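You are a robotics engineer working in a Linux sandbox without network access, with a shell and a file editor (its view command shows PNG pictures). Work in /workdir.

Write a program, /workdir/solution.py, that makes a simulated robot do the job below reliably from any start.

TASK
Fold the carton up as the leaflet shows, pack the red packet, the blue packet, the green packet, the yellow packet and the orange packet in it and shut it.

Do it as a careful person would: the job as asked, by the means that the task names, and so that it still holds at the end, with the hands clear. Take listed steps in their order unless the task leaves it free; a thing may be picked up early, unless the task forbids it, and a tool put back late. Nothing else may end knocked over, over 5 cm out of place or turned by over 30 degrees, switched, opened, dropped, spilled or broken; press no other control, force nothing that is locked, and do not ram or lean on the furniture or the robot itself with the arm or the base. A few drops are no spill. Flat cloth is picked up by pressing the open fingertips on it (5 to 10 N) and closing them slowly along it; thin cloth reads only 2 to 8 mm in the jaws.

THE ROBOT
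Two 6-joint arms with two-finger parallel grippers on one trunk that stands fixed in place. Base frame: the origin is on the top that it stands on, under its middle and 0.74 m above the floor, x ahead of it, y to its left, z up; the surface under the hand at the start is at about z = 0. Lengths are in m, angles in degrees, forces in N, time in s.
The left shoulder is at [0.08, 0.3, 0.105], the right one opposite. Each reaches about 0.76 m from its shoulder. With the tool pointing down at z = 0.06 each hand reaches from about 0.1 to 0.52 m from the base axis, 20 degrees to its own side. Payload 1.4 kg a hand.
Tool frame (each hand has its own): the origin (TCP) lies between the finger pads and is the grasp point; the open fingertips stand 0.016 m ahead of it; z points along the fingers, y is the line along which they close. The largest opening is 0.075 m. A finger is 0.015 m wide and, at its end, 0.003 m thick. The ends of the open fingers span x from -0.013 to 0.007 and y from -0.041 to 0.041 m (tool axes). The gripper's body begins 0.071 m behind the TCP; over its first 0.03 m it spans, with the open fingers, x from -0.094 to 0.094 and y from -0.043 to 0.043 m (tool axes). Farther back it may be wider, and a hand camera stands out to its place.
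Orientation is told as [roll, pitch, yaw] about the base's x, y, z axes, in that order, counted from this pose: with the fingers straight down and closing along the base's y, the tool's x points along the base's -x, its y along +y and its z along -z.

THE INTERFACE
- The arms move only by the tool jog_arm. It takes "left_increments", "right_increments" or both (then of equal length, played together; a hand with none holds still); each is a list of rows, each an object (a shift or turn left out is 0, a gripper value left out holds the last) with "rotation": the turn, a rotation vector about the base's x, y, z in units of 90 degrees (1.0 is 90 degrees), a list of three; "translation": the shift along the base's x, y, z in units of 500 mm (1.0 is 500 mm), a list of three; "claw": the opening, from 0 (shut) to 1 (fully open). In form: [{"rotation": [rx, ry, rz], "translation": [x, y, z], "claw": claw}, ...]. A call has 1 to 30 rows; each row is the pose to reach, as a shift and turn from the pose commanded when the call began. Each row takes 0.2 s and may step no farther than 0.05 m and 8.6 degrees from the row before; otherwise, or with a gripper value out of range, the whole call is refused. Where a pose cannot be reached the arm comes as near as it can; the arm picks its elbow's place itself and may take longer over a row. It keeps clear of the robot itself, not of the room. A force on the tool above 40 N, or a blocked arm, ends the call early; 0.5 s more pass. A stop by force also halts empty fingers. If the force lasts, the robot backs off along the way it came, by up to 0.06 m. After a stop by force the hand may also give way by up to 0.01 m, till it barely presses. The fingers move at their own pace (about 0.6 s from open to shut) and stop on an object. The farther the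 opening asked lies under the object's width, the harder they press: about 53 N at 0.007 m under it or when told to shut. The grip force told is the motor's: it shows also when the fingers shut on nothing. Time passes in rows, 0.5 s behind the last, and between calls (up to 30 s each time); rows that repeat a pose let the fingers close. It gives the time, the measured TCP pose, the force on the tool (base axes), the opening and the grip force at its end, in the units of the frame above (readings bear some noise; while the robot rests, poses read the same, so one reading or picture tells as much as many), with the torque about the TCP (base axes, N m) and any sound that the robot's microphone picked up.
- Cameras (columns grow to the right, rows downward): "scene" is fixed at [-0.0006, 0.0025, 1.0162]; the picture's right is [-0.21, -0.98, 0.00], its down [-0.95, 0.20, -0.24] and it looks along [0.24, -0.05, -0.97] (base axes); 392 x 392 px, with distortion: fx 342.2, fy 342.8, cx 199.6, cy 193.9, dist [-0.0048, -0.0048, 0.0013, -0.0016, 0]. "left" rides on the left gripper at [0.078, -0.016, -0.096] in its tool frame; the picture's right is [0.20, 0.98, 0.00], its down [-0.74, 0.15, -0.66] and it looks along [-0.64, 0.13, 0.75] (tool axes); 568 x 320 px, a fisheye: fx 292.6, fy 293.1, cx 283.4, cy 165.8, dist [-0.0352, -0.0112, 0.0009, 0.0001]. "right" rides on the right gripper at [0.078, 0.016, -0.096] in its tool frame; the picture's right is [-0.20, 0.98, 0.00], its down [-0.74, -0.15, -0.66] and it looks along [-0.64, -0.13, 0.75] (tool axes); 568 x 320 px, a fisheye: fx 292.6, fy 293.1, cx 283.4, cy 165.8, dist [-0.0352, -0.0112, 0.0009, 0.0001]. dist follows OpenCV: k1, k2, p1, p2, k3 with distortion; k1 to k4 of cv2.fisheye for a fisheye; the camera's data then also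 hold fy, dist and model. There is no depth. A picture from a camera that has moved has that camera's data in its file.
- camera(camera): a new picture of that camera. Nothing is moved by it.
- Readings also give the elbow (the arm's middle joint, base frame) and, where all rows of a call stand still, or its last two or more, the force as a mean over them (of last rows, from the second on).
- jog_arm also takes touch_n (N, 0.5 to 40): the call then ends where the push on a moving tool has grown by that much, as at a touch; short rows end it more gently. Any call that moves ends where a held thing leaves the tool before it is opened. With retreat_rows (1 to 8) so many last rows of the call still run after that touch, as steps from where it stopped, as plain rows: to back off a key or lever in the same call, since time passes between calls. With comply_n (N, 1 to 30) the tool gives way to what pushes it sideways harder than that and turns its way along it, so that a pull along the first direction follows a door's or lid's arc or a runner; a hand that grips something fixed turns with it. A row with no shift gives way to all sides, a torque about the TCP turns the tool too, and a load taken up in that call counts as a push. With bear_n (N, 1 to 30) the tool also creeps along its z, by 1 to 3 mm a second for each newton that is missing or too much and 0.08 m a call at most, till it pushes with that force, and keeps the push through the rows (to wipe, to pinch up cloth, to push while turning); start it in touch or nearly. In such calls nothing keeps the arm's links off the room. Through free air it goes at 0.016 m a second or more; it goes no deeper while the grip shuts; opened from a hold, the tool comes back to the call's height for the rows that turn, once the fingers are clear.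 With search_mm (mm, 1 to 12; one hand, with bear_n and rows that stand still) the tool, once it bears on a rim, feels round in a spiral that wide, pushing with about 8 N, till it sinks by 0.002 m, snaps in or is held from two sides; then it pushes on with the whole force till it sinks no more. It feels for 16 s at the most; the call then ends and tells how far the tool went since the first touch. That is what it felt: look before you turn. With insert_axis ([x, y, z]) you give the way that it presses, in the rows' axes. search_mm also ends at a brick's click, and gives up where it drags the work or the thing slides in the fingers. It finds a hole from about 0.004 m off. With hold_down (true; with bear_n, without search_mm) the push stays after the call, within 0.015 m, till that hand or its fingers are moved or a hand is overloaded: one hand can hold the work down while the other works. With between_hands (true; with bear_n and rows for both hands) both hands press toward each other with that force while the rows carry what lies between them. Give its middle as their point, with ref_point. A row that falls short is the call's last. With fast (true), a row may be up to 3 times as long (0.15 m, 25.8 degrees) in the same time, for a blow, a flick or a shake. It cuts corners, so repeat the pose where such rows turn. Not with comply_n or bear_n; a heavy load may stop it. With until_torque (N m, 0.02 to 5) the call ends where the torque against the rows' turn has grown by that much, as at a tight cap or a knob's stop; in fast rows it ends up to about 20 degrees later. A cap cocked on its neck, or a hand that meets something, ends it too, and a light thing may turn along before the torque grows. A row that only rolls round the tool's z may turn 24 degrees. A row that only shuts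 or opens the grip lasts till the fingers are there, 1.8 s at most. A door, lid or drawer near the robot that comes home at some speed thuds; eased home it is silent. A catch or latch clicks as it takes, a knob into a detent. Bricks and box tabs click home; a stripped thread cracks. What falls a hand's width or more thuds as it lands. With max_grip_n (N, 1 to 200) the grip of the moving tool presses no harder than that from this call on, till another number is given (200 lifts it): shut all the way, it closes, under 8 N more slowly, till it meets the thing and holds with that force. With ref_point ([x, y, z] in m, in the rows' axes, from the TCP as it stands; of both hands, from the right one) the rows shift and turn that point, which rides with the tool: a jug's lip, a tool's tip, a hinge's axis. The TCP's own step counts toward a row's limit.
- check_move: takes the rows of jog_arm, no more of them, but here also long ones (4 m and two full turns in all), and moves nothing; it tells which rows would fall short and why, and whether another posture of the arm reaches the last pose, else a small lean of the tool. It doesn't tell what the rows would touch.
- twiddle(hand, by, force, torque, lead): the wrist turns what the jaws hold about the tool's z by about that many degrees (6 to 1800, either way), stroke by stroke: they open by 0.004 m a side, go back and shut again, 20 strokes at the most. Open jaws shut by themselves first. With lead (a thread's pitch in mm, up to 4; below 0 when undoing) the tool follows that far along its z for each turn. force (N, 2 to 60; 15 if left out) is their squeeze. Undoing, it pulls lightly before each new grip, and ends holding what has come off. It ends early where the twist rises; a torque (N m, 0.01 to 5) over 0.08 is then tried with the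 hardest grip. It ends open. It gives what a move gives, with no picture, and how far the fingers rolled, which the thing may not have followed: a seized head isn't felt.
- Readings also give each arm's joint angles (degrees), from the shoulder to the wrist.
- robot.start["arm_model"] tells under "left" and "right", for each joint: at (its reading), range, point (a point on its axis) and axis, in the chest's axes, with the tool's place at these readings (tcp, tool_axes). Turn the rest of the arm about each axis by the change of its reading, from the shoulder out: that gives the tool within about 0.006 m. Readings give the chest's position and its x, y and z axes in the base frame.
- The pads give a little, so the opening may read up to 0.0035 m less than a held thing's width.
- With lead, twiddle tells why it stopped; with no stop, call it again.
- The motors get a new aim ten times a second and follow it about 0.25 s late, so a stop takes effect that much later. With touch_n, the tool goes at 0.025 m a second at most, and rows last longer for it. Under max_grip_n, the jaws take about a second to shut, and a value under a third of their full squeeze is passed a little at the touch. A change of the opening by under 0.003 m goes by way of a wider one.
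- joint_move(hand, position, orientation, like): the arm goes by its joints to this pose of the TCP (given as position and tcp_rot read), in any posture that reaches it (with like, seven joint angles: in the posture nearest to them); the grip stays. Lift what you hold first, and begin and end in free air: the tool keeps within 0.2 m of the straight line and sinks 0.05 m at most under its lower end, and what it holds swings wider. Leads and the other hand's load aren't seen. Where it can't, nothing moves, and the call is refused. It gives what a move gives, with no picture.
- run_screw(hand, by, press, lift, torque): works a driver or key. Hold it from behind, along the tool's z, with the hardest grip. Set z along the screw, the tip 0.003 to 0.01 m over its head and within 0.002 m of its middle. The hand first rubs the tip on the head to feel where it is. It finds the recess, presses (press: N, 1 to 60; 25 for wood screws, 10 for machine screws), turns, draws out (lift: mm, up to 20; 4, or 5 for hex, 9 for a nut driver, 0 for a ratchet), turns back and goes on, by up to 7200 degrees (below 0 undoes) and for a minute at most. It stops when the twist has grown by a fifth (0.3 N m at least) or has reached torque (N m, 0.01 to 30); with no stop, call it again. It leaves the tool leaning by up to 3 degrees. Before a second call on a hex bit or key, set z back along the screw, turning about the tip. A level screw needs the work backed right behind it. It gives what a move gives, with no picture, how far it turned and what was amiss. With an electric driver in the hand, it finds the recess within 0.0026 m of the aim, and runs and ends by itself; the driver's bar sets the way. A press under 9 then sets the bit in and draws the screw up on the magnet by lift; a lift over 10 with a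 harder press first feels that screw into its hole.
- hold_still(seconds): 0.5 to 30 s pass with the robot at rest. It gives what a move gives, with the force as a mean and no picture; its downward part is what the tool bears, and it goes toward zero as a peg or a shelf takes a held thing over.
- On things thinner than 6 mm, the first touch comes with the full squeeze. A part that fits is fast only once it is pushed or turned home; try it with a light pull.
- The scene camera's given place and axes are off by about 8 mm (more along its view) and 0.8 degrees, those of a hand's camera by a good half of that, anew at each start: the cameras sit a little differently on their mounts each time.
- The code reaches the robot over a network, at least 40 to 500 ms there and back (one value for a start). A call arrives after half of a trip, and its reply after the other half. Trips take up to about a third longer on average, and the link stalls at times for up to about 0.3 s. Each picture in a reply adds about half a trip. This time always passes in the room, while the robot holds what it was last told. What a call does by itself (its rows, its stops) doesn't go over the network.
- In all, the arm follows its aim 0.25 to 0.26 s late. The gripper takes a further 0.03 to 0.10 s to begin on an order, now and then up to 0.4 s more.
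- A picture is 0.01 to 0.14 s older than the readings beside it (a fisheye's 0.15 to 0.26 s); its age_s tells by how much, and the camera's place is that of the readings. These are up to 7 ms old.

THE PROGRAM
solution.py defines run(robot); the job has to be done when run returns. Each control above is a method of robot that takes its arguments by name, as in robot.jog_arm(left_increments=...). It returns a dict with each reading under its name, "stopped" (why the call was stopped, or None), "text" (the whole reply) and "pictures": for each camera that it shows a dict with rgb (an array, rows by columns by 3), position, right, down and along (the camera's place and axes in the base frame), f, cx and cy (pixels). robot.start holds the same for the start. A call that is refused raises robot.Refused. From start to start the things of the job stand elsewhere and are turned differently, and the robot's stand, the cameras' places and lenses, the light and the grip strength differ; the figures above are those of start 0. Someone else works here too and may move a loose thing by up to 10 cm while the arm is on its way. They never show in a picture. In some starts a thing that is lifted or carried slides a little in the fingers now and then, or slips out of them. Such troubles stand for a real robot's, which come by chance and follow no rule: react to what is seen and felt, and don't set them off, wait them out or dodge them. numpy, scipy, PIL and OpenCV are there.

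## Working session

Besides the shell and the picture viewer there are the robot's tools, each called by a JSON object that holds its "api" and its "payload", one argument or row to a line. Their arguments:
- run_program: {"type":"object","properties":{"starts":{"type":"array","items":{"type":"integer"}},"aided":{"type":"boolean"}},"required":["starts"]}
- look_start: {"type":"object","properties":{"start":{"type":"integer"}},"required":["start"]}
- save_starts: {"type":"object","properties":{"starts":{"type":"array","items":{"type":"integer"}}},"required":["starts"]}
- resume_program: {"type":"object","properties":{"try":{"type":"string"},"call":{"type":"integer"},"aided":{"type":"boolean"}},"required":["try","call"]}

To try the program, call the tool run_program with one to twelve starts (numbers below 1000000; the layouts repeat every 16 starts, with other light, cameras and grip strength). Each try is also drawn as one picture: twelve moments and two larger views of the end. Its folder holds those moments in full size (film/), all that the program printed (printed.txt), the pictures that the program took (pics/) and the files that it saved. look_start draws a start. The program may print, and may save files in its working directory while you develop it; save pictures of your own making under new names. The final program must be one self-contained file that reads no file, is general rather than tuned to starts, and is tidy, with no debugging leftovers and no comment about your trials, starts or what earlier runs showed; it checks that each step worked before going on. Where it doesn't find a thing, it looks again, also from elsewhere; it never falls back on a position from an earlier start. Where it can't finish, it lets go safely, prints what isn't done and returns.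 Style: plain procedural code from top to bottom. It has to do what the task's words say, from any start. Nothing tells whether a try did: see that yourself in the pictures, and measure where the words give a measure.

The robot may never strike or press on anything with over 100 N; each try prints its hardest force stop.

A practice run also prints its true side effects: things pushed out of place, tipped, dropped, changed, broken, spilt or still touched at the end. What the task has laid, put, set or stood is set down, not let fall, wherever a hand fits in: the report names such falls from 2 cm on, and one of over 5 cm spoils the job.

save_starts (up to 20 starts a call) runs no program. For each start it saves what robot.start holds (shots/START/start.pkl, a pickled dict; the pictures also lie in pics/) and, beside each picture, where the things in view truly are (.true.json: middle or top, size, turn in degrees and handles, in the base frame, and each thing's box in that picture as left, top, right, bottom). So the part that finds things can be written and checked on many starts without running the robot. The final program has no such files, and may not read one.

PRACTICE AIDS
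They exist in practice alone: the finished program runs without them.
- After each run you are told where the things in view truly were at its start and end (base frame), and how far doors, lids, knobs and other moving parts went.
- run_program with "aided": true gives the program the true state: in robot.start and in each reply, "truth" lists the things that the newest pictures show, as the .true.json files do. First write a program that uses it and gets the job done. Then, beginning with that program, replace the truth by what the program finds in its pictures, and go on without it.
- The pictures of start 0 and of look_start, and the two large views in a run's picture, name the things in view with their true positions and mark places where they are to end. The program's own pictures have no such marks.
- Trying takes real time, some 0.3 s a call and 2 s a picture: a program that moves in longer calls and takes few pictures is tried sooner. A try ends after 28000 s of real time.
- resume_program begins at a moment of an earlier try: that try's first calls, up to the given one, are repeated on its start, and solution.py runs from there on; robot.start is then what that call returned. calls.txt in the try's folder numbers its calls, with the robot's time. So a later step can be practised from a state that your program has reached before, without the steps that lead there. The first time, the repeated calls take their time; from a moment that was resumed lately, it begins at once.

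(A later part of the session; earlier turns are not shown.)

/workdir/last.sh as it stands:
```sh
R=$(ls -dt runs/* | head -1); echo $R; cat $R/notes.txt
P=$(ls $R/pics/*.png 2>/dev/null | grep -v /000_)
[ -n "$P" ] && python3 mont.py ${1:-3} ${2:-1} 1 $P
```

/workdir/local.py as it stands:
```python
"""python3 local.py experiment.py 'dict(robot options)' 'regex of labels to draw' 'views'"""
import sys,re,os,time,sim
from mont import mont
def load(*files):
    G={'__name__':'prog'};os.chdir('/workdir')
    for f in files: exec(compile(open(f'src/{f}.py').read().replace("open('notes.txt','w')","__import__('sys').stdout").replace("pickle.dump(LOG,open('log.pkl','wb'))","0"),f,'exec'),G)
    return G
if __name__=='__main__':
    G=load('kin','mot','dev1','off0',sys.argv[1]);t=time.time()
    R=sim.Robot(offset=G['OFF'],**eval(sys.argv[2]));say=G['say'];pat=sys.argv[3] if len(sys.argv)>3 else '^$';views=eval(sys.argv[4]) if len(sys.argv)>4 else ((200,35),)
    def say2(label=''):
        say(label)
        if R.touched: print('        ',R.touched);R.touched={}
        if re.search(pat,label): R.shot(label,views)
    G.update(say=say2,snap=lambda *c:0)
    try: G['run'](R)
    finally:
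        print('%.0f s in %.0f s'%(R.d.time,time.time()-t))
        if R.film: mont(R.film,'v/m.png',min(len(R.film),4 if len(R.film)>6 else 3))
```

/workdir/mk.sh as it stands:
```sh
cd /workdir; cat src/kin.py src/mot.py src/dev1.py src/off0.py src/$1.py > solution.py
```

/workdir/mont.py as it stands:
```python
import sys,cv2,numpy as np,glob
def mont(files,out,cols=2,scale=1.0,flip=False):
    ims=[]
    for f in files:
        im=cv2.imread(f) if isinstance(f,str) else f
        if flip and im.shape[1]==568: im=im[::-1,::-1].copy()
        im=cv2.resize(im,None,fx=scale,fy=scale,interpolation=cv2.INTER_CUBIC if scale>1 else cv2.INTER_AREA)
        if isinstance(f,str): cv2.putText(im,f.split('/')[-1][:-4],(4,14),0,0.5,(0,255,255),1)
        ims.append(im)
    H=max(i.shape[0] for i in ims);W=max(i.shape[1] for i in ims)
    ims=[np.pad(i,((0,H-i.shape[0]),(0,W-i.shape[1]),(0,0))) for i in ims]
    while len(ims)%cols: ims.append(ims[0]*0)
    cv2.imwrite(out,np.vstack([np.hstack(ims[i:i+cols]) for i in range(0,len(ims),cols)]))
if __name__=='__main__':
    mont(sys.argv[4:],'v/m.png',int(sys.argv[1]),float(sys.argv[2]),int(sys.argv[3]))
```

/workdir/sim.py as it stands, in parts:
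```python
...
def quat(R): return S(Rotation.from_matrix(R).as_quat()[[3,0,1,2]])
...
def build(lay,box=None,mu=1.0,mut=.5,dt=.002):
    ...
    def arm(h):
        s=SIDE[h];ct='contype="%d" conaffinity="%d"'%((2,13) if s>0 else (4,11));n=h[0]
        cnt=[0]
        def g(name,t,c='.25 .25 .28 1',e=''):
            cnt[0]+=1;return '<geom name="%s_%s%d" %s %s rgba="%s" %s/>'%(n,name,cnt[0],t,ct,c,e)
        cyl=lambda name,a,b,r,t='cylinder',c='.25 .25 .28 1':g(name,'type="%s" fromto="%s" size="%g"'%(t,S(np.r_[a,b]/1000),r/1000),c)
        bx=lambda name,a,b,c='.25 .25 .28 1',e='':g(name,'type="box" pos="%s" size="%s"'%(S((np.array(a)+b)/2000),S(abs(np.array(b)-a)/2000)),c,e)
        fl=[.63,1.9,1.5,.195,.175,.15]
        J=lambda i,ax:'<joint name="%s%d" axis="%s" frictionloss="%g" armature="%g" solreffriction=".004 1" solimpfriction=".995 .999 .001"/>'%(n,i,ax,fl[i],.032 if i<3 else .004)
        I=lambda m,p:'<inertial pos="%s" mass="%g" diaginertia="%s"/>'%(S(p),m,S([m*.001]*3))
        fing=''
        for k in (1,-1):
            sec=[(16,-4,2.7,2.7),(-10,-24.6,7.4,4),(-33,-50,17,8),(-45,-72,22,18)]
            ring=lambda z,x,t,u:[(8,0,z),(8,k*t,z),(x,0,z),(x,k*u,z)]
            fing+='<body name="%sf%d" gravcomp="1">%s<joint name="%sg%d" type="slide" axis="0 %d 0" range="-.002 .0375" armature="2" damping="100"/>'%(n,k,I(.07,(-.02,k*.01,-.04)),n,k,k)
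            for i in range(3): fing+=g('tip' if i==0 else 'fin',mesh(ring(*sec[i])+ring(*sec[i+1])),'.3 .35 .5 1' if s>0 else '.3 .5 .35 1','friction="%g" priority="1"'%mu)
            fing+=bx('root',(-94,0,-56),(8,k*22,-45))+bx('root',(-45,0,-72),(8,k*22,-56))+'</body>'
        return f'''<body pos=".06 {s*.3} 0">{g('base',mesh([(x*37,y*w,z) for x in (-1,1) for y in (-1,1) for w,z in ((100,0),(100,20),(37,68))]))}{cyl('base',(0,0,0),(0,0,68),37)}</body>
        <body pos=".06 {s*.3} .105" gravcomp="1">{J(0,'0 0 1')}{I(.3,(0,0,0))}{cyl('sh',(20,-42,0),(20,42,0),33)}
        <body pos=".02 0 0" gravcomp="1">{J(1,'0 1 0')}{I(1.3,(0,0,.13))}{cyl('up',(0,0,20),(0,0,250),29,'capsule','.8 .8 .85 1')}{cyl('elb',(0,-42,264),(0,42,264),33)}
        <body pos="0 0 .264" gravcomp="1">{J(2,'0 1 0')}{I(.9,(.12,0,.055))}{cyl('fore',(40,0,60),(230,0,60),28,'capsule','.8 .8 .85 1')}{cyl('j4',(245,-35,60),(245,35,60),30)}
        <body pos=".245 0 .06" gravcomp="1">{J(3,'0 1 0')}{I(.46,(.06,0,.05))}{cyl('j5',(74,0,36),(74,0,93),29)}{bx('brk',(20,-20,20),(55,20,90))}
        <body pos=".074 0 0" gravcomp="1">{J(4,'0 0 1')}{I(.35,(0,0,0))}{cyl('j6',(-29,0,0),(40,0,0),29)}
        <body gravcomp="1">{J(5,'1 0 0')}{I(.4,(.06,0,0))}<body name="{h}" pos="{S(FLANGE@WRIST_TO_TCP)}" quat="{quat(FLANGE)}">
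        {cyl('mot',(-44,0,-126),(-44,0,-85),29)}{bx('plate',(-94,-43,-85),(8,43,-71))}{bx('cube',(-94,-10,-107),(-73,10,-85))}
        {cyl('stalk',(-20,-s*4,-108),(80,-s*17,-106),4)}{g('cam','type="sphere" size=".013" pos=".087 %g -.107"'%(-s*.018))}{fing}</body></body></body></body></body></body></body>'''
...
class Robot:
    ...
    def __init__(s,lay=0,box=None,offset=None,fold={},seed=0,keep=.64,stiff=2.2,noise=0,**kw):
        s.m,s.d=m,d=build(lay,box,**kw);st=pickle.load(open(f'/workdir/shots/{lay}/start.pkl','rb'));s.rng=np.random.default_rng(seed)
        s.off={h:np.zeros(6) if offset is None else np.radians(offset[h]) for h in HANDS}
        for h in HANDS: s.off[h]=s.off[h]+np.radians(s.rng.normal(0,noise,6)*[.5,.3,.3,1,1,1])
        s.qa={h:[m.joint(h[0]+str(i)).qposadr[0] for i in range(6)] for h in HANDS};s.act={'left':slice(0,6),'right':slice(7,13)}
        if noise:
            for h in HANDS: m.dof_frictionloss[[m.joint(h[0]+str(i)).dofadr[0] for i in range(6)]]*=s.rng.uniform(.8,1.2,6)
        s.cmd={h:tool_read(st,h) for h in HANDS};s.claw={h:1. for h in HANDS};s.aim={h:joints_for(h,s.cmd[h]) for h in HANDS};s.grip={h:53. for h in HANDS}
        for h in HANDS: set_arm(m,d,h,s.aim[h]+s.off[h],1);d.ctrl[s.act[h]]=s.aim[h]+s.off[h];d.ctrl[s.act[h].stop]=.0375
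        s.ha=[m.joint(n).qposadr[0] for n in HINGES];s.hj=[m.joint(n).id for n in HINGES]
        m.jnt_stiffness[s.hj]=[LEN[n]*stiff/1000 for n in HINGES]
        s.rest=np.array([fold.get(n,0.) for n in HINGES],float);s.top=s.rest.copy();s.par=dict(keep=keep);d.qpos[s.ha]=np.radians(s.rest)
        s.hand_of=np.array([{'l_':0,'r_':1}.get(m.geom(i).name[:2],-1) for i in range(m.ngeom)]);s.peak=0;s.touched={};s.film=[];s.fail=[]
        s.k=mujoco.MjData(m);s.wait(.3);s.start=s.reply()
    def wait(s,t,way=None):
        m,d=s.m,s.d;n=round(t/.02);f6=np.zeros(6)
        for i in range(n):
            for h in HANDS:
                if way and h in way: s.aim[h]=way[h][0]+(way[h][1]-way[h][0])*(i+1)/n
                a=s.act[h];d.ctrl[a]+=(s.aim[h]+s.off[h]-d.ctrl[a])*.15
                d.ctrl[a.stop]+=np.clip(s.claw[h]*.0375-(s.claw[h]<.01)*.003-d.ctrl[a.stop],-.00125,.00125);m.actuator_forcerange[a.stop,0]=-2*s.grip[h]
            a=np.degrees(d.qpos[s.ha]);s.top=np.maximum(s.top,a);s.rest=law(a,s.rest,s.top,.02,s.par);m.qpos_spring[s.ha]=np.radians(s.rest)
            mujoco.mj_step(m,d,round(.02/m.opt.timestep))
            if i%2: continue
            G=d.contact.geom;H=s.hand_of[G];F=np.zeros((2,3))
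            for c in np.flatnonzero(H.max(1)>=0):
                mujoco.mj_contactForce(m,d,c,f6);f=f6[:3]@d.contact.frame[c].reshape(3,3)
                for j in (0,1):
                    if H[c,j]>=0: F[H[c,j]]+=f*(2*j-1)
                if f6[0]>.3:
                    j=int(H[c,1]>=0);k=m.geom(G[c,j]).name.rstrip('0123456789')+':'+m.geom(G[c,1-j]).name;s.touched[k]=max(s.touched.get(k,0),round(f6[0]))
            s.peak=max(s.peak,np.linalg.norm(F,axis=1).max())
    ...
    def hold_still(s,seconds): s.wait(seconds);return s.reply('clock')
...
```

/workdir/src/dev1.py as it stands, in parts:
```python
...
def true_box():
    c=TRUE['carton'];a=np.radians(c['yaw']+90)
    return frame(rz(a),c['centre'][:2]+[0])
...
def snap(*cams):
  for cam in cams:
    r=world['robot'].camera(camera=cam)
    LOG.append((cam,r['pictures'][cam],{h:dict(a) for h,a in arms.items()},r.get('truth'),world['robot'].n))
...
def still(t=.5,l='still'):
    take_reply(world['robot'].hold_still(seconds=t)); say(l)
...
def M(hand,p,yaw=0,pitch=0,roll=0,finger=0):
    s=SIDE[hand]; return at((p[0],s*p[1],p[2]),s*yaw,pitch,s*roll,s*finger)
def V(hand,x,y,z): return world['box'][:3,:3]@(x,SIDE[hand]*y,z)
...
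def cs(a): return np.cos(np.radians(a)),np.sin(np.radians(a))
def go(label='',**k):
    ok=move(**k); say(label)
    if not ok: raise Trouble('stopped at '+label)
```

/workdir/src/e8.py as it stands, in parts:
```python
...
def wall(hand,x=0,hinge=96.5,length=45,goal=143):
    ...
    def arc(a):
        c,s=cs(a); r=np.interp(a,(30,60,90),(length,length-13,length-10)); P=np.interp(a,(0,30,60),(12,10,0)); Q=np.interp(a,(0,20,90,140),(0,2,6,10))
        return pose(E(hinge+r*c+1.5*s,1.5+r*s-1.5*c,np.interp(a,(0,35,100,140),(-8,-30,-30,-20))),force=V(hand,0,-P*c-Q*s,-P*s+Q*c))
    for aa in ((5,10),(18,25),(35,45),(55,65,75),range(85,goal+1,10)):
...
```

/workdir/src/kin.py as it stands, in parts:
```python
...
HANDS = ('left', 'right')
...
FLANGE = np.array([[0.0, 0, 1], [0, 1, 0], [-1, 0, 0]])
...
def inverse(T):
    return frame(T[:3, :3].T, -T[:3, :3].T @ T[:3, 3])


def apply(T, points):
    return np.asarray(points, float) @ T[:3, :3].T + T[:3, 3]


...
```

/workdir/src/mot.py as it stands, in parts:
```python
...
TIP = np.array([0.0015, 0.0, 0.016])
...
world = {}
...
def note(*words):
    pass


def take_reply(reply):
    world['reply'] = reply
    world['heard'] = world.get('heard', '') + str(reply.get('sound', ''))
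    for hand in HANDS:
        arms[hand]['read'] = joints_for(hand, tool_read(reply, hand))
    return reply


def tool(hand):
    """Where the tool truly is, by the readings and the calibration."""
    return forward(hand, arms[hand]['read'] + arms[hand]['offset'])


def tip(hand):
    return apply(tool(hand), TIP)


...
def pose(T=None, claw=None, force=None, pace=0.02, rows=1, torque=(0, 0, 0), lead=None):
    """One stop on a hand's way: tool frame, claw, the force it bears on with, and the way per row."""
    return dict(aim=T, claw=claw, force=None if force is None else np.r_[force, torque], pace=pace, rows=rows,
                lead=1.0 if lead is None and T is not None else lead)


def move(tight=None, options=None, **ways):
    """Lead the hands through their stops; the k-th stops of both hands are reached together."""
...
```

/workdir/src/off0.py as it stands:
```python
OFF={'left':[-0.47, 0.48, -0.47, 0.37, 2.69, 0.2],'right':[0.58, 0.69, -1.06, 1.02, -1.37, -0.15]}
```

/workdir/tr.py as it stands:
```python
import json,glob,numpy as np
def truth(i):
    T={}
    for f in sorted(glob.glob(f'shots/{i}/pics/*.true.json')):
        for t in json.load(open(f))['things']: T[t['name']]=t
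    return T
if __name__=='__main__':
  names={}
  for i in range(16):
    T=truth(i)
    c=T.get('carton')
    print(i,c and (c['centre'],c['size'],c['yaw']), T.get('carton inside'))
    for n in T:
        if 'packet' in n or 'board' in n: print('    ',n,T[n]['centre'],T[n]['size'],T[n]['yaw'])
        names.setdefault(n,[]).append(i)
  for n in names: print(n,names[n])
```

```bash
cd /workdir; python3 - <<'E'
s=open('sim.py').read()
s=s.replace("""        if noise:
            for h in HANDS: m.dof_frictionloss[[m.joint(h[0]+str(i)).dofadr[0] for i in range(6)]]*=s.rng.uniform(.8,1.2,6)
""","""        s.da={h:[m.joint(h[0]+str(i)).dofadr[0] for i in range(6)] for h in HANDS};s.fr={h:s.rng.uniform(.8,1.2,6) if noise else 1 for h in HANDS}
""")
s=s.replace("a=s.act[h];d.ctrl[a]+=(s.aim[h]+s.off[h]-d.ctrl[a])*.15","a=s.act[h];d.ctrl[a]+=(s.aim[h]+s.off[h]+[0,.0024,.0026,0,0,0]-d.ctrl[a])*.15\n                m.dof_frictionloss[s.da[h]]=s.fr[h]*np.radians([.45,.55+.11*abs(5.4+8.1*np.sin(s.aim[h][1])),1.07,1.12,1.,.85])*[80,80,80,10,10,10]")
open('sim.py','w').write(s)
s=open('src/e8.py').read()
s=s.replace("force=V(hand,0,-P*c-Q*s,-P*s+Q*c)","force=V(hand,0,-P-Q*s,Q*c)").replace("(0,20,90,140),(0,2,6,10)","(0,10,90,140),(0,3,6,10)")
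open('src/e8.py','w').write(s)
E
python3 local.py e8 'dict(box=(.214,-.042,-9))' 'push|arc|off' '((180,20),)' | cut -c1-200 | head -20
```

```text
3 still box [0.214, -0.042, 0.001] -9 0  | l [128.  364.   98.6] e[-0.  -0.  -0.1] f[0 0 1] w75 | r [ 220.6 -218.9  106.7] e[-0. -0. -0.] f[0 0 1] w75
4 above box [0.214, -0.042, 0.001] -9 0  | l [ -4.  113.8  14.8] e[-3.4  4.  -4.4] f[2 2 5] w75 | r [ -3.9 -50.9  10.4] e[-4.8 -5.2 -5.6] f[ 2 -4  6] w0
5 down box [0.214, -0.042, 0.001] -9 0  | l [ -4.3 113.5   5.9] e[-3.6  4.7  0.7] f[ 1 -1  7] w75 | r [ -4.1 -51.1   4.6] e[-5.  -5.4 -0.4] f[-1 -1 18] w0
         {'r_tip:base': 14, 'l_tip:table': 14}
6 push box [0.214, -0.042, 0.001] -9 0  | l [ -3.8 104.    6.7] e[-3.8  0.2  1.5] f[-5 25  3] w75 | r [ -4.1 -51.2   4.6] e[-5.  -5.5 -0.4] f[-1 -2 18] w0
         {'l_tip:table': 14, 'r_tip:base': 29, 'l_tip:LS': 12}
7 arc 10 box [0.214, -0.042, 0.001] -9 0 LS=9 | l [ -3.8 104.3  18.2] e[-3.8  0.2  1.1] f[8 2 1] w75 | r [ -4.1 -51.2   4.6] e[-5.  -5.5 -0.4] f[-1 -2 18] w0
         {'l_tip:table': 7, 'l_tip:LS': 12, 'r_tip:base': 20}
8 arc 25 box [0.214, -0.043, 0.001] -9 0 LS=37 | l [-3.8 99.8 44.9] e[-4.4 -4.1 10.7] f[7 5 7] w75 | r [ -4.3 -50.2   4.6] e[-5.  -5.5 -0.4] f[-1 -2 18] w0
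         {'l_tip:LS': 14, 'r_tip:base': 18}
9 arc 45 box [0.214, -0.043, 0.001] -9 0 LS=56 | l [-2.9 90.8 58.7] e[-3.1 -2.1 12.2] f[-4 18  5] w75 | r [ -4.3 -50.2   4.6] e[-5.  -5.5 -0.4] f[-1 -2 18] w0
         {'l_tip:LS': 19, 'r_tip:base': 19}
10 arc 75 box [0.214, -0.043, 0.001] -9 0 LS=92 | l [-3.3 64.9 68.5] e[-4.7 -9.6 16.3] f[-7 14  3] w75 | r [ -4.3 -50.1   4.6] e[-5.  -5.4 -0.4] f[-1 -2 18] w0
         {'l_tip:LS': 16, 'r_tip:base': 19}
11 arc 135 box [0.214, -0.043, 0.001] -9 0 LB=-8 LF=-8 LS=141 | l [-3.5 27.7 47.5] e[ -5.  -10.5   6.6] f[-6 15  5] w75 | r [ -4.3 -50.    4.6] e[-5.  -5.3 -0.4] f[-1 -2 18] w0
         {'l_tip:LS': 11, 'r_tip:base': 18}
12 off box [0.214, -0.043, 0.001] -9 0 LS=81 | l [-4.1 56.6 66.5] e[-3.2  4.9 -6.3] f[-2 -2 -9] w75 | r [ -4.3 -50.    4.6] e[-5.  -5.2 -0.4] f[-1 -2 18] w0
         {'l_tip:LS': 11, 'r_tip:base': 18}
13 up box [0.21, -0.049, 0.001] -9 0 LS=81 | l [-1.  63.1 66.7] e[-3.2  4.8 -6.1] f[-2 -2 -9] w75 | r [  3.3 -45.   62.8] e[-0.7 -7.5 -7.2] f[  3  -2 -10] w0
         {'r_tip:base': 17}
```

```bash
cd /workdir; python3 - <<'E'
s=open('sim.py').read()
s=s.replace('''quat="{quat(FLANGE)}">''','''quat="{quat(FLANGE)}" gravcomp="1">{I(.2,(-.04,0,-.09))}''')
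open('sim.py','w').write(s)
s=open('src/e8.py').read()
s=s.replace("(0,10,90,140),(0,3,6,10)","(0,20,90,140),(0,2,5,9)")
open('src/e8.py','w').write(s)
E
python3 local.py e8 'dict(box=(.214,-.042,-9))' 'push|arc|off' '((180,20),)' | cut -c1-200 | head -20; sh mk.sh e8
```

```text
3 still box [0.214, -0.042, 0.001] -9 0  | l [128.1 364.1  98.7] e[-0.  0. -0.] f[0 0 1] w75 | r [ 220.6 -218.9  106.8] e[-0. -0. -0.] f[0 0 1] w75
4 above box [0.214, -0.042, 0.001] -9 0  | l [ -0.  110.4  19.3] e[-0.  -0.   0.1] f[2 2 7] w75 | r [  0. -45.  16.] e[ 0.  -0.1  0. ] f[ 2 -4  8] w0
5 down box [0.214, -0.042, 0.001] -9 0  | l [ -0.3 109.8   6.6] e[-0.2  0.5  1.4] f[0 0 6] w75 | r [ -0.6 -46.3   4.8] e[-0.8 -1.2 -0.2] f[ 0  0 14] w0
         {'l_tip:table': 17, 'r_tip:base': 10}
6 push box [0.214, -0.042, 0.001] -9 0  | l [ -0.1 104.    6.8] e[-0.2 -0.4  1.6] f[-5 25  2] w75 | r [ -0.6 -46.5   4.7] e[-0.8 -1.4 -0.3] f[ 0  0 14] w0
         {'l_tip:table': 10, 'r_tip:base': 21, 'l_tip:LS': 11}
7 arc 10 box [0.214, -0.042, 0.001] -9 0 LS=11 | l [ -0.1 104.1  19.5] e[-0.2 -0.6  2.4] f[8 2 3] w75 | r [ -0.6 -46.6   4.7] e[-0.8 -1.5 -0.3] f[ 0  0 14] w0
         {'l_tip:table': 4, 'l_tip:LS': 13, 'r_tip:base': 18}
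8 arc 25 box [0.214, -0.043, 0.001] -9 0 LS=47 | l [-0.6 94.7 52.2] e[-1.9 -9.6 18. ] f[ 5  6 10] w75 | r [ -0.8 -45.6   4.7] e[-0.8 -1.5 -0.3] f[ 0  0 14] w0
         {'l_tip:LS': 15, 'r_tip:base': 17}
9 arc 45 box [0.214, -0.043, 0.001] -9 0 LS=83 | l [-0.5 72.7 69.9] e[ -3.6 -20.3  23.5] f[-7 13  3] w75 | r [ -0.8 -45.6   4.7] e[-0.8 -1.5 -0.3] f[ 0  0 14] w0
         {'l_tip:LS': 16, 'r_tip:base': 17}
10 arc 75 box [0.214, -0.043, 0.001] -9 0 LS=94 | l [ 0.2 63.5 69.1] e[ -1.5 -11.5  16.9] f[-7 13  2] w75 | r [ -0.8 -45.6   4.7] e[-0.8 -1.5 -0.3] f[ 0  0 14] w0
         {'l_tip:LS': 8, 'r_tip:base': 15}
11 arc 135 box [0.214, -0.043, 0.001] -9 0 LB=-5 LF=-5 LS=138 | l [ 0.4 28.5 49.1] e[ -1.1 -10.3   8.2] f[-6 15  5] w75 | r [ -0.8 -45.6   4.7] e[-0.9 -1.5 -0.3] f[ 0  0 14] w0
         {'l_tip:LS': 9, 'r_tip:base': 14}
12 off box [0.214, -0.043, 0.001] -9 0 LS=80 | l [-0.2 52.2 72.9] e[ 0.  -0.   0.1] f[-2 -2 -7] w75 | r [ -0.8 -45.6   4.8] e[-0.9 -1.4 -0.2] f[ 0  0 14] w0
         {'l_tip:LS': 9, 'r_tip:base': 15}
13 up box [0.207, -0.051, 0.001] -8 0 LS=80 | l [ 6.6 61.1 73.1] e[ 0.  -0.1  0.3] f[-2 -2 -7] w75 | r [  9.2 -37.7  68.6] e[ 4.  -3.1 -1.4] f[ 3 -2 -7] w0
         {'r_tip:base': 14}
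```

{"api": "resume_program", "payload": {
  "try": "007_start0",
  "call": 7,
  "aided": true
}}

```text
start 0: the program ran to its end; ended at 57 s after 22 calls; force stops 0; side effects: spares box is still touched; picture: runs/024_start0/film.png
truly, at the start (base frame, m): carton middle [0.17, -0.045, 0.002], turned -119.0 degrees; red packet middle [0.272, 0.208, 0.019], turned 167.0 degrees; carton inside top [0.172, -0.046, 0.003], turned -119.0 degrees; blue packet middle [0.343, 0.248, 0.018], turned 167.0 degrees; green packet middle [0.297, 0.315, 0.019], turned 167.0 degrees; yellow packet middle [0.265, -0.42, 0.018], turned 93.0 degrees; orange packet middle [0.343, -0.375, 0.018], turned 93.0 degrees; left order board middle [0.314, 0.255, 0.005], turned 77.0 degrees; carton lid flap middle [0.391, -0.169, 0.002], turned to 0.0 degrees (shut 90.0, open 0.0); right order board middle [0.304, -0.398, 0.005], turned 3.0 degrees; carton right lid wing middle [0.271, -0.226, 0.002], turned to 0.0 degrees (shut 90.0, open 0.0); carton lid middle [0.322, -0.13, 0.002], turned to -0.0 degrees (shut 90.0, open 0.0); carton right back ear middle [0.19, -0.192, 0.002], turned to 0.0 degrees (shut 90.0, open 0.0); carton back wall middle [0.248, -0.089, 0.002], turned to -0.0 degrees (shut 90.0, open 0.0); carton left lid wing middle [0.377, -0.036, 0.002], turned to 0.0 degrees (shut 90.0, open 0.0); orange t-shirt middle [0.411, 0.579, 0.035], its own corners (two of the hem, then the upper outer ends) [[0.383, 0.545, 0.006], [0.394, 0.603, 0.005], [0.379, 0.665, 0.005], [0.448, 0.531, 0.005]], the middle of its top edge [0.427, 0.635, 0.026], 20% lying open
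truly, at the end (base frame, m): carton middle [0.213, -0.044, 0.002], turned -98.0 degrees; red packet middle [0.272, 0.208, 0.019], turned 167.0 degrees; carton inside top [0.214, -0.044, 0.003], turned -98.0 degrees; blue packet middle [0.343, 0.248, 0.018], turned 167.0 degrees; green packet middle [0.297, 0.315, 0.019], turned 167.0 degrees; yellow packet middle [0.265, -0.42, 0.018], turned 93.0 degrees; orange packet middle [0.343, -0.375, 0.018], turned 93.0 degrees; carton left side middle [0.229, 0.075, 0.002], turned to 0.0 degrees (shut 90.0, open 0.0); carton right side middle [0.197, -0.162, 0.002], turned to 0.0 degrees (shut 90.0, open 0.0); carton front wall middle [0.124, -0.032, 0.002], turned to 0.0 degrees (shut 90.0, open 0.0); carton back wall middle [0.301, -0.055, 0.002], turned to 0.0 degrees (shut 90.0, open 0.0); carton left front ear middle [0.138, 0.087, 0.002], turned to 0.0 degrees (shut 90.0, open 0.0); carton left back ear middle [0.316, 0.063, 0.002], turned to 0.1 degrees (shut 90.0, open 0.0); carton wall top middle [0.099, -0.028, 0.002], turned to -0.0 degrees (shut 90.0, open 0.0); carton right front ear middle [0.106, -0.149, 0.002], turned to 0.1 degrees (shut 90.0, open 0.0); carton right back ear middle [0.285, -0.173, 0.002], turned to 0.1 degrees (shut 90.0, open 0.0)
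truly, parts that move: carton lid flap turns from 90 (shut) to 0 (open) degrees: 0 at the start, 0 to 0 on the way, 0 at the end; carton right lid wing turns from 90 (shut) to 0 (open) degrees: 0 at the start, 0 to 0 on the way, 0 at the end; carton lid turns from 90 (shut) to 0 (open) degrees: -0 at the start, -0 to -0 on the way, -0 at the end; carton right back ear turns from 90 (shut) to 0 (open) degrees: 0 at the start, 0 to 0.1 on the way, 0.1 at the end; carton back wall turns from 90 (shut) to 0 (open) degrees: -0 at the start, -0 to -0 on the way, 0 at the end; carton left lid wing turns from 90 (shut) to 0 (open) degrees: 0 at the start, 0 to 0 on the way, 0 at the end; carton left side turns from 90 (shut) to 0 (open) degrees: 0 at the start, 0 to 6.4 on the way, 0 at the end; carton right side turns from 90 (shut) to 0 (open) degrees: 0 at the start, 0 to 6.2 on the way, 0 at the end
```

```bash
cd /workdir; sh last.sh
```

```text
runs/024_start0
3 still box [0.214, -0.042, 0.002] -9.0 0  | l [ -9.6 116.5  44.5] e[ 0.1  0.  -0. ] f[0 0 0] w0 | r [  52.5 -102.6   42.6] e[ 0.1  0.  -0. ] f[ 0  0 -1] w60
4 above box [0.214, -0.042, 0.002] -9.0 0  | l [ -0.3 110.4  17.6] e[-0.3  0.1 -1.6] f[0 0 2] w75 | r [ -1.7 -47.1  14.2] e[-2.  -1.8 -1.8] f[ 1 -2  2] w0
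5 down box [0.214, -0.042, 0.002] -9.0 0  | l [ -0.5 110.7   7.6] e[-0.2  1.4  2.4] f[0 0 6] w75 | r [ -0.9 -48.7   6.1] e[-1.5 -3.5  1.1] f[-1  2 13] w0
6 push box [0.214, -0.042, 0.002] -9.0 0  | l [ 0.1 97.7  9.2] e[-0.9 -6.6  4. ] f[-1 17  3] w75 | r [ -1.  -48.8   5.9] e[-1.5 -3.6  0.9] f[-1 -2 16] w0
7 arc 10 box [0.214, -0.042, 0.002] -9.0 0 LS=6 | l [ 0.4 99.4 18.8] e[-0.4 -5.3  1.7] f[4 6 0] w75 | r [ -0.9 -49.    5.9] e[-1.5 -3.8  0.9] f[-1 -2 17] w0
8 arc 25 box [0.214, -0.042, 0.002] -9.0 0  | l [10.9 56.7 68.2] e[  3.4 -48.   34. ] f[ 1 -2  0] w75 | r [ -0.9 -49.    5.9] e[-1.5 -3.8  0.9] f[-2 -1 16] w0
9 arc 45 box [0.214, -0.042, 0.002] -9.0 0  | l [11.3 58.3 73.3] e[  5.8 -35.3  26.9] f[-3  2 -1] w75 | r [ -1. -49.   6.] e[-1.6 -3.8  1. ] f[-1 -1 15] w0
10 arc 75 box [0.214, -0.042, 0.002] -9.0 0  | l [ 5.1 56.7 67.9] e[  2.3 -18.   15.7] f[-3  3 -1] w75 | r [ -1. -49.   6.] e[-1.6 -3.8  1. ] f[ 0  0 15] w0
11 arc 135 box [0.214, -0.042, 0.002] -9.0 0  | l [-2.5 23.1 36.7] e[ -4.8 -14.1  -4.2] f[-3  4 -1] w75 | r [ -1. -49.   6.] e[-1.6 -3.8  1. ] f[ 0  0 15] w0
12 off box [0.214, -0.042, 0.002] -9.0 0  | l [ 0.  50.2 74.2] e[-0.2 -1.   1.4] f[-1  0 -1] w75 | r [ -1.  -49.    5.9] e[-1.6 -3.8  0.9] f[-1  0 15] w0
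13 up box [0.212, -0.045, 0.002] -8.0 0  | l [ 2.3 53.8 74.4] e[-0.3 -0.6  1.6] f[-1  0 -3] w75 | r [  2.5 -45.4  71.1] e[ 1.2 -3.9  1.1] f[ 0 -1 -3] w0
14 above box [0.212, -0.045, 0.002] -8.0 0  | l [-0.3 44.3 15.6] e[-0.4 -0.7 -0.4] f[0 0 1] w0 | r [  -1.2 -110.7   18.6] e[-1.2 -0.1 -0.6] f[ 1 -2  1] w75
15 down box [0.212, -0.045, 0.002] -8.0 0  | l [-2.3 46.3  4.8] e[-2.1  1.6 -0.2] f[ 0 -1 11] w0 | r [  -2.4 -111.6    9. ] e[-2.7 -1.8  3.8] f[ 2  0 10] w75
16 push box [0.212, -0.045, 0.002] -8.0 0  | l [-2.4 46.4  4.7] e[-2.2  1.7 -0.3] f[ 0 -1 14] w0 | r [ -1.7 -97.8  11.1] e[-0.8  6.8  5.9] f[ -7 -14   8] w75
17 arc 10 box [0.212, -0.044, 0.002] -8.0 0 RS=6 | l [-2.2 46.4  4.9] e[-2.   2.7 -0.1] f[ 0  2 15] w0 | r [  0.2 -99.4  20.8] e[0.9 6.3 3.7] f[ 0 -6  2] w75
18 arc 25 box [0.213, -0.044, 0.002] -8.0 0  | l [-3.2 46.5  4.9] e[-2.   3.  -0.1] f[ 1  1 16] w0 | r [ 14.5 -58.5  71.7] e[21.7 43.7 37.4] f[0 2 1] w75
19 arc 45 box [0.213, -0.044, 0.002] -8.0 0  | l [-3.2 46.5  5. ] e[-2.  3. -0.] f[ 0  0 13] w0 | r [ 16.1 -60.9  78.8] e[21.4 29.9 32.4] f[-1 -2 -1] w75
20 arc 75 box [0.213, -0.044, 0.002] -8.0 0  | l [-3.2 46.5  5. ] e[-2.  3. -0.] f[ 0  0 14] w0 | r [ 10.6 -52.4  70.8] e[14.5 21.  18.6] f[-2 -3 -3] w75
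21 arc 135 box [0.213, -0.044, 0.002] -8.0 0  | l [-3.2 46.5  5. ] e[-2.   2.9 -0. ] f[ 1  0 14] w0 | r [ -0.  -22.8  42.8] e[ 3.1 15.9  1.9] f[-2 -3 -2] w75
22 off box [0.213, -0.044, 0.002] -8.0 0  | l [-3.2 46.5  5. ] e[-2.   2.9 -0. ] f[ 0  1 13] w0 | r [ -1.2 -51.8  74.2] e[-0.2  0.6  1.3] f[-2  1 -4] w75
```

```bash
cd /workdir; cat > src/e9.py <<'E'
def hold(hand,x=0,y=45,n=13,**k):
    H=lambda z: M(hand,(x,y,z),0,-10,-25)
    return [pose(H(70),0),pose(H(16)),pose(H(5),rows=4),pose(force=(0,0,-n),rows=4,lead=0)]
def main():
    still(); world['box']=true_box(); hand='left';o='right';hinge=96.5;length=45
    def say2(l):
        T=inverse(world['box'])@tool(hand);r=world['reply']
        note(l,'LS',TRUE['left side']['now'],'edge z %.1f'%(1.5+45*cs(TRUE['left side']['now'])[1]),apply(T,TIP+[0,.0375,0])*1000,'roll %.1f'%np.degrees(np.arcsin(T[2,1])),np.array(r['left_ft_force']).round(),r['left_torque'][0],r['left_gripper_width'])
    E=lambda y,z,roll: M(hand,(0,y,z),0,-10,roll,37.5)
    go('above',**{hand:[pose(E(hinge+length+6,70,-15),1),pose(E(hinge+length+6,14,-8))],o:hold(o)[:2]})
    move(right=hold(o,n=15)[2:])
    for P,D,roll in ((8,8,-6),(14,8,-6),(10,8,-20)):
        note('---',P,D,roll)
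        move(left=[pose(E(147,14,roll)),pose(E(145,1,roll),rows=4),pose(force=(0,0,-D),lead=0)]);say2('down')
        move(left=[pose(E(141,1,roll),force=V(hand,0,-P-D*.7,-D),rows=5,lead=0)]);say2('push')
        if P==8: snap('left')
        for z in (3,6,9,0,13):
            if z: move(left=[pose(E(141,z,roll),force=V(hand,0,-P,0),rows=2)])
            else: take_reply(world['robot'].hold_still(seconds=4))
            say2('z%d'%z)
            if P==8 and z==9: snap('left')
            if apply(inverse(world['box']),tip(hand))[1]<.085: break
        move(left=pose(E(143,12,roll),rows=3))
E
sh mk.sh e9
```

```text
(no output)
```

{"api": "resume_program", "payload": {
  "try": "007_start0",
  "call": 7,
  "aided": true
}}

```text
start 0: the program ran to its end; ended at 76 s after 31 calls; force stops 0; side effects: spares box is still touched; picture: runs/025_start0/film.png
truly, at the start (base frame, m): carton middle [0.17, -0.045, 0.002], turned -119.0 degrees; red packet middle [0.272, 0.208, 0.019], turned 167.0 degrees; carton inside top [0.172, -0.046, 0.003], turned -119.0 degrees; blue packet middle [0.343, 0.248, 0.018], turned 167.0 degrees; green packet middle [0.297, 0.315, 0.019], turned 167.0 degrees; yellow packet middle [0.265, -0.42, 0.018], turned 93.0 degrees; orange packet middle [0.343, -0.375, 0.018], turned 93.0 degrees; left order board middle [0.314, 0.255, 0.005], turned 77.0 degrees; carton lid flap middle [0.391, -0.169, 0.002], turned to 0.0 degrees (shut 90.0, open 0.0); right order board middle [0.304, -0.398, 0.005], turned 3.0 degrees; carton right lid wing middle [0.271, -0.226, 0.002], turned to 0.0 degrees (shut 90.0, open 0.0); carton lid middle [0.322, -0.13, 0.002], turned to -0.0 degrees (shut 90.0, open 0.0);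 carton right back ear middle [0.19, -0.192, 0.002], turned to 0.0 degrees (shut 90.0, open 0.0); carton back wall middle [0.248, -0.089, 0.002], turned to -0.0 degrees (shut 90.0, open 0.0); carton left lid wing middle [0.377, -0.036, 0.002], turned to 0.0 degrees (shut 90.0, open 0.0); orange t-shirt middle [0.411, 0.579, 0.035], its own corners (two of the hem, then the upper outer ends) [[0.383, 0.545, 0.006], [0.394, 0.603, 0.005], [0.379, 0.665, 0.005], [0.448, 0.531, 0.005]], the middle of its top edge [0.427, 0.635, 0.026], 20% lying open
truly, at the end (base frame, m): carton middle [0.214, -0.044, 0.002], turned -99.0 degrees; red packet middle [0.272, 0.208, 0.019], turned 167.0 degrees; carton inside top [0.215, -0.045, 0.003], turned -99.0 degrees; blue packet middle [0.343, 0.248, 0.018], turned 167.0 degrees; green packet middle [0.297, 0.315, 0.019], turned 167.0 degrees; yellow packet middle [0.265, -0.42, 0.018], turned 93.0 degrees; orange packet middle [0.343, -0.375, 0.018], turned 93.0 degrees; carton left side middle [0.232, 0.073, 0.002], turned to 0.3 degrees (shut 90.0, open 0.0); carton right side middle [0.195, -0.162, 0.002], turned to 0.1 degrees (shut 90.0, open 0.0); carton left front ear middle [0.141, 0.087, 0.002], turned to 0.1 degrees (shut 90.0, open 0.0); carton left back ear middle [0.319, 0.06, 0.002], turned to 0.1 degrees (shut 90.0, open 0.0); carton front wall middle [0.125, -0.031, 0.002], turned to 0.0 degrees (shut 90.0, open 0.0); carton back wall middle [0.302, -0.058, 0.002], turned to 0.1 degrees (shut 90.0, open 0.0); carton right back ear middle [0.283, -0.175, 0.002], turned to 0.1 degrees (shut 90.0, open 0.0); carton right front ear middle [0.105, -0.148, 0.002], turned to 0.1 degrees (shut 90.0, open 0.0); carton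 wall top middle [0.1, -0.027, 0.002], turned to -0.0 degrees (shut 90.0, open 0.0)
truly, parts that move: carton lid flap turns from 90 (shut) to 0 (open) degrees: 0 at the start, 0 to 0 on the way, 0 at the end; carton right lid wing turns from 90 (shut) to 0 (open) degrees: 0 at the start, 0 to 0 on the way, 0 at the end; carton lid turns from 90 (shut) to 0 (open) degrees: -0 at the start, -0 to -0 on the way, -0 at the end; carton right back ear turns from 90 (shut) to 0 (open) degrees: 0 at the start, 0 to 0.1 on the way, 0.1 at the end; carton back wall turns from 90 (shut) to 0 (open) degrees: -0 at the start, -0 to 0.1 on the way, 0.1 at the end; carton left lid wing turns from 90 (shut) to 0 (open) degrees: 0 at the start, 0 to 0 on the way, 0 at the end; carton left side turns from 90 (shut) to 0 (open) degrees: 0 at the start, 0 to 10.3 on the way, 0.3 at the end; carton right side turns from 90 (shut) to 0 (open) degrees: 0 at the start, 0 to 0.1 on the way, 0.1 at the end
```

```bash
cd /workdir; sh last.sh 2 1.3
```

```text
runs/025_start0
3 still box [0.214, -0.042, 0.002] -9.0 0  | l [ -9.6 116.5  44.5] e[ 0.1  0.  -0. ] f[0 0 0] w0 | r [  52.5 -102.6   42.6] e[ 0.1  0.  -0. ] f[ 0  0 -1] w60
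4 above box [0.214, -0.042, 0.002] -9.0 0  | l [ -0.1 111.1  18. ] e[ 0.1  0.7 -1.2] f[0 0 2] w75 | r [ -1.  -46.4  14.9] e[-1.2 -1.2 -1.1] f[ 1 -2  2] w0
--- 8 8 -6
down LS 0.0 edge z 1.5 [ -0.6 145.9   2.2] roll -5.8 [ 1. -2.  7.] 0.24 0.0747
push LS 0.0 edge z 1.5 [ -1.3 135.    2.6] roll -7.6 [ 1. 12.  6.] 0.5 0.075
z3 LS 1.0 edge z 2.3 [ -1.  136.1   4. ] roll -7.2 [-1. 10. -3.] 0.01 0.075
z6 LS 3.7 edge z 4.4 [ -1.  135.9   6.3] roll -7.1 [ 1.  9. -4.] 0.04 0.075
z9 LS 5.6 edge z 5.9 [ -1.  136.1   7.9] roll -7.0 [ 0.  8. -4.] 0.01 0.075
z0 LS 6.7 edge z 6.8 [ -1.  135.8   8.9] roll -7.0 [ 1.  8. -3.] 0.04 0.075
z13 LS 8.8 edge z 8.4 [ -0.9 135.9  10.6] roll -7.0 [ 1.  8. -6.] 0.02 0.075
--- 14 8 -6
down LS 0.4 edge z 1.8 [ -1.6 146.2   1.9] roll -5.7 [-1. -0.  7.] 0.23 0.0747
push LS 0.4 edge z 1.8 [ -2.5 132.8   2.6] roll -8.1 [ 0. 19.  7.] 0.69 0.075
z3 LS 0.7 edge z 2.0 [ -2.2 133.5   3.5] roll -7.9 [ 1. 16. -3.] 0.17 0.075
z6 LS 4.9 edge z 5.3 [ -2.  133.4   6.9] roll -7.7 [ 1. 14. -4.] 0.15 0.075
z9 LS 6.8 edge z 6.8 [ -1.7 133.1   8.8] roll -7.7 [ 1. 14. -4.] 0.18 0.075
z0 LS 7.9 edge z 7.7 [ -1.7 132.3   9.6] roll -7.7 [ 1. 14. -4.] 0.16 0.075
z13 LS 10.3 edge z 9.5 [ -1.3 132.3  11.4] roll -7.7 [-0. 12. -4.] 0.18 0.075
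--- 10 8 -20
down LS 0.2 edge z 1.7 [  0.5 147.5   2.7] roll -19.2 [ 2. -0.  8.] 0.27 0.0747
push LS -0.0 edge z 1.5 [  0.4 133.5   4.1] roll -21.6 [ 2. 12.  8.] 0.67 0.075
z3 LS 0.2 edge z 1.7 [  1.  134.5   4.9] roll -21.5 [ 1. 10. -4.] 0.15 0.075
z6 LS 1.9 edge z 3.0 [  1.  134.2   6.4] roll -21.4 [ 2.  8. -4.] 0.14 0.075
z9 LS 4.0 edge z 4.6 [  0.9 134.1   8. ] roll -21.4 [ 2.  8. -4.] 0.08 0.075
z0 LS 5.0 edge z 5.4 [  1.  134.    9.3] roll -21.3 [ 2.  8. -4.] 0.13 0.075
z13 LS 0.3 edge z 1.7 [ 10.4 102.8  30. ] roll -28.2 [ 1.  0. -1.] 0.12 0.075
```

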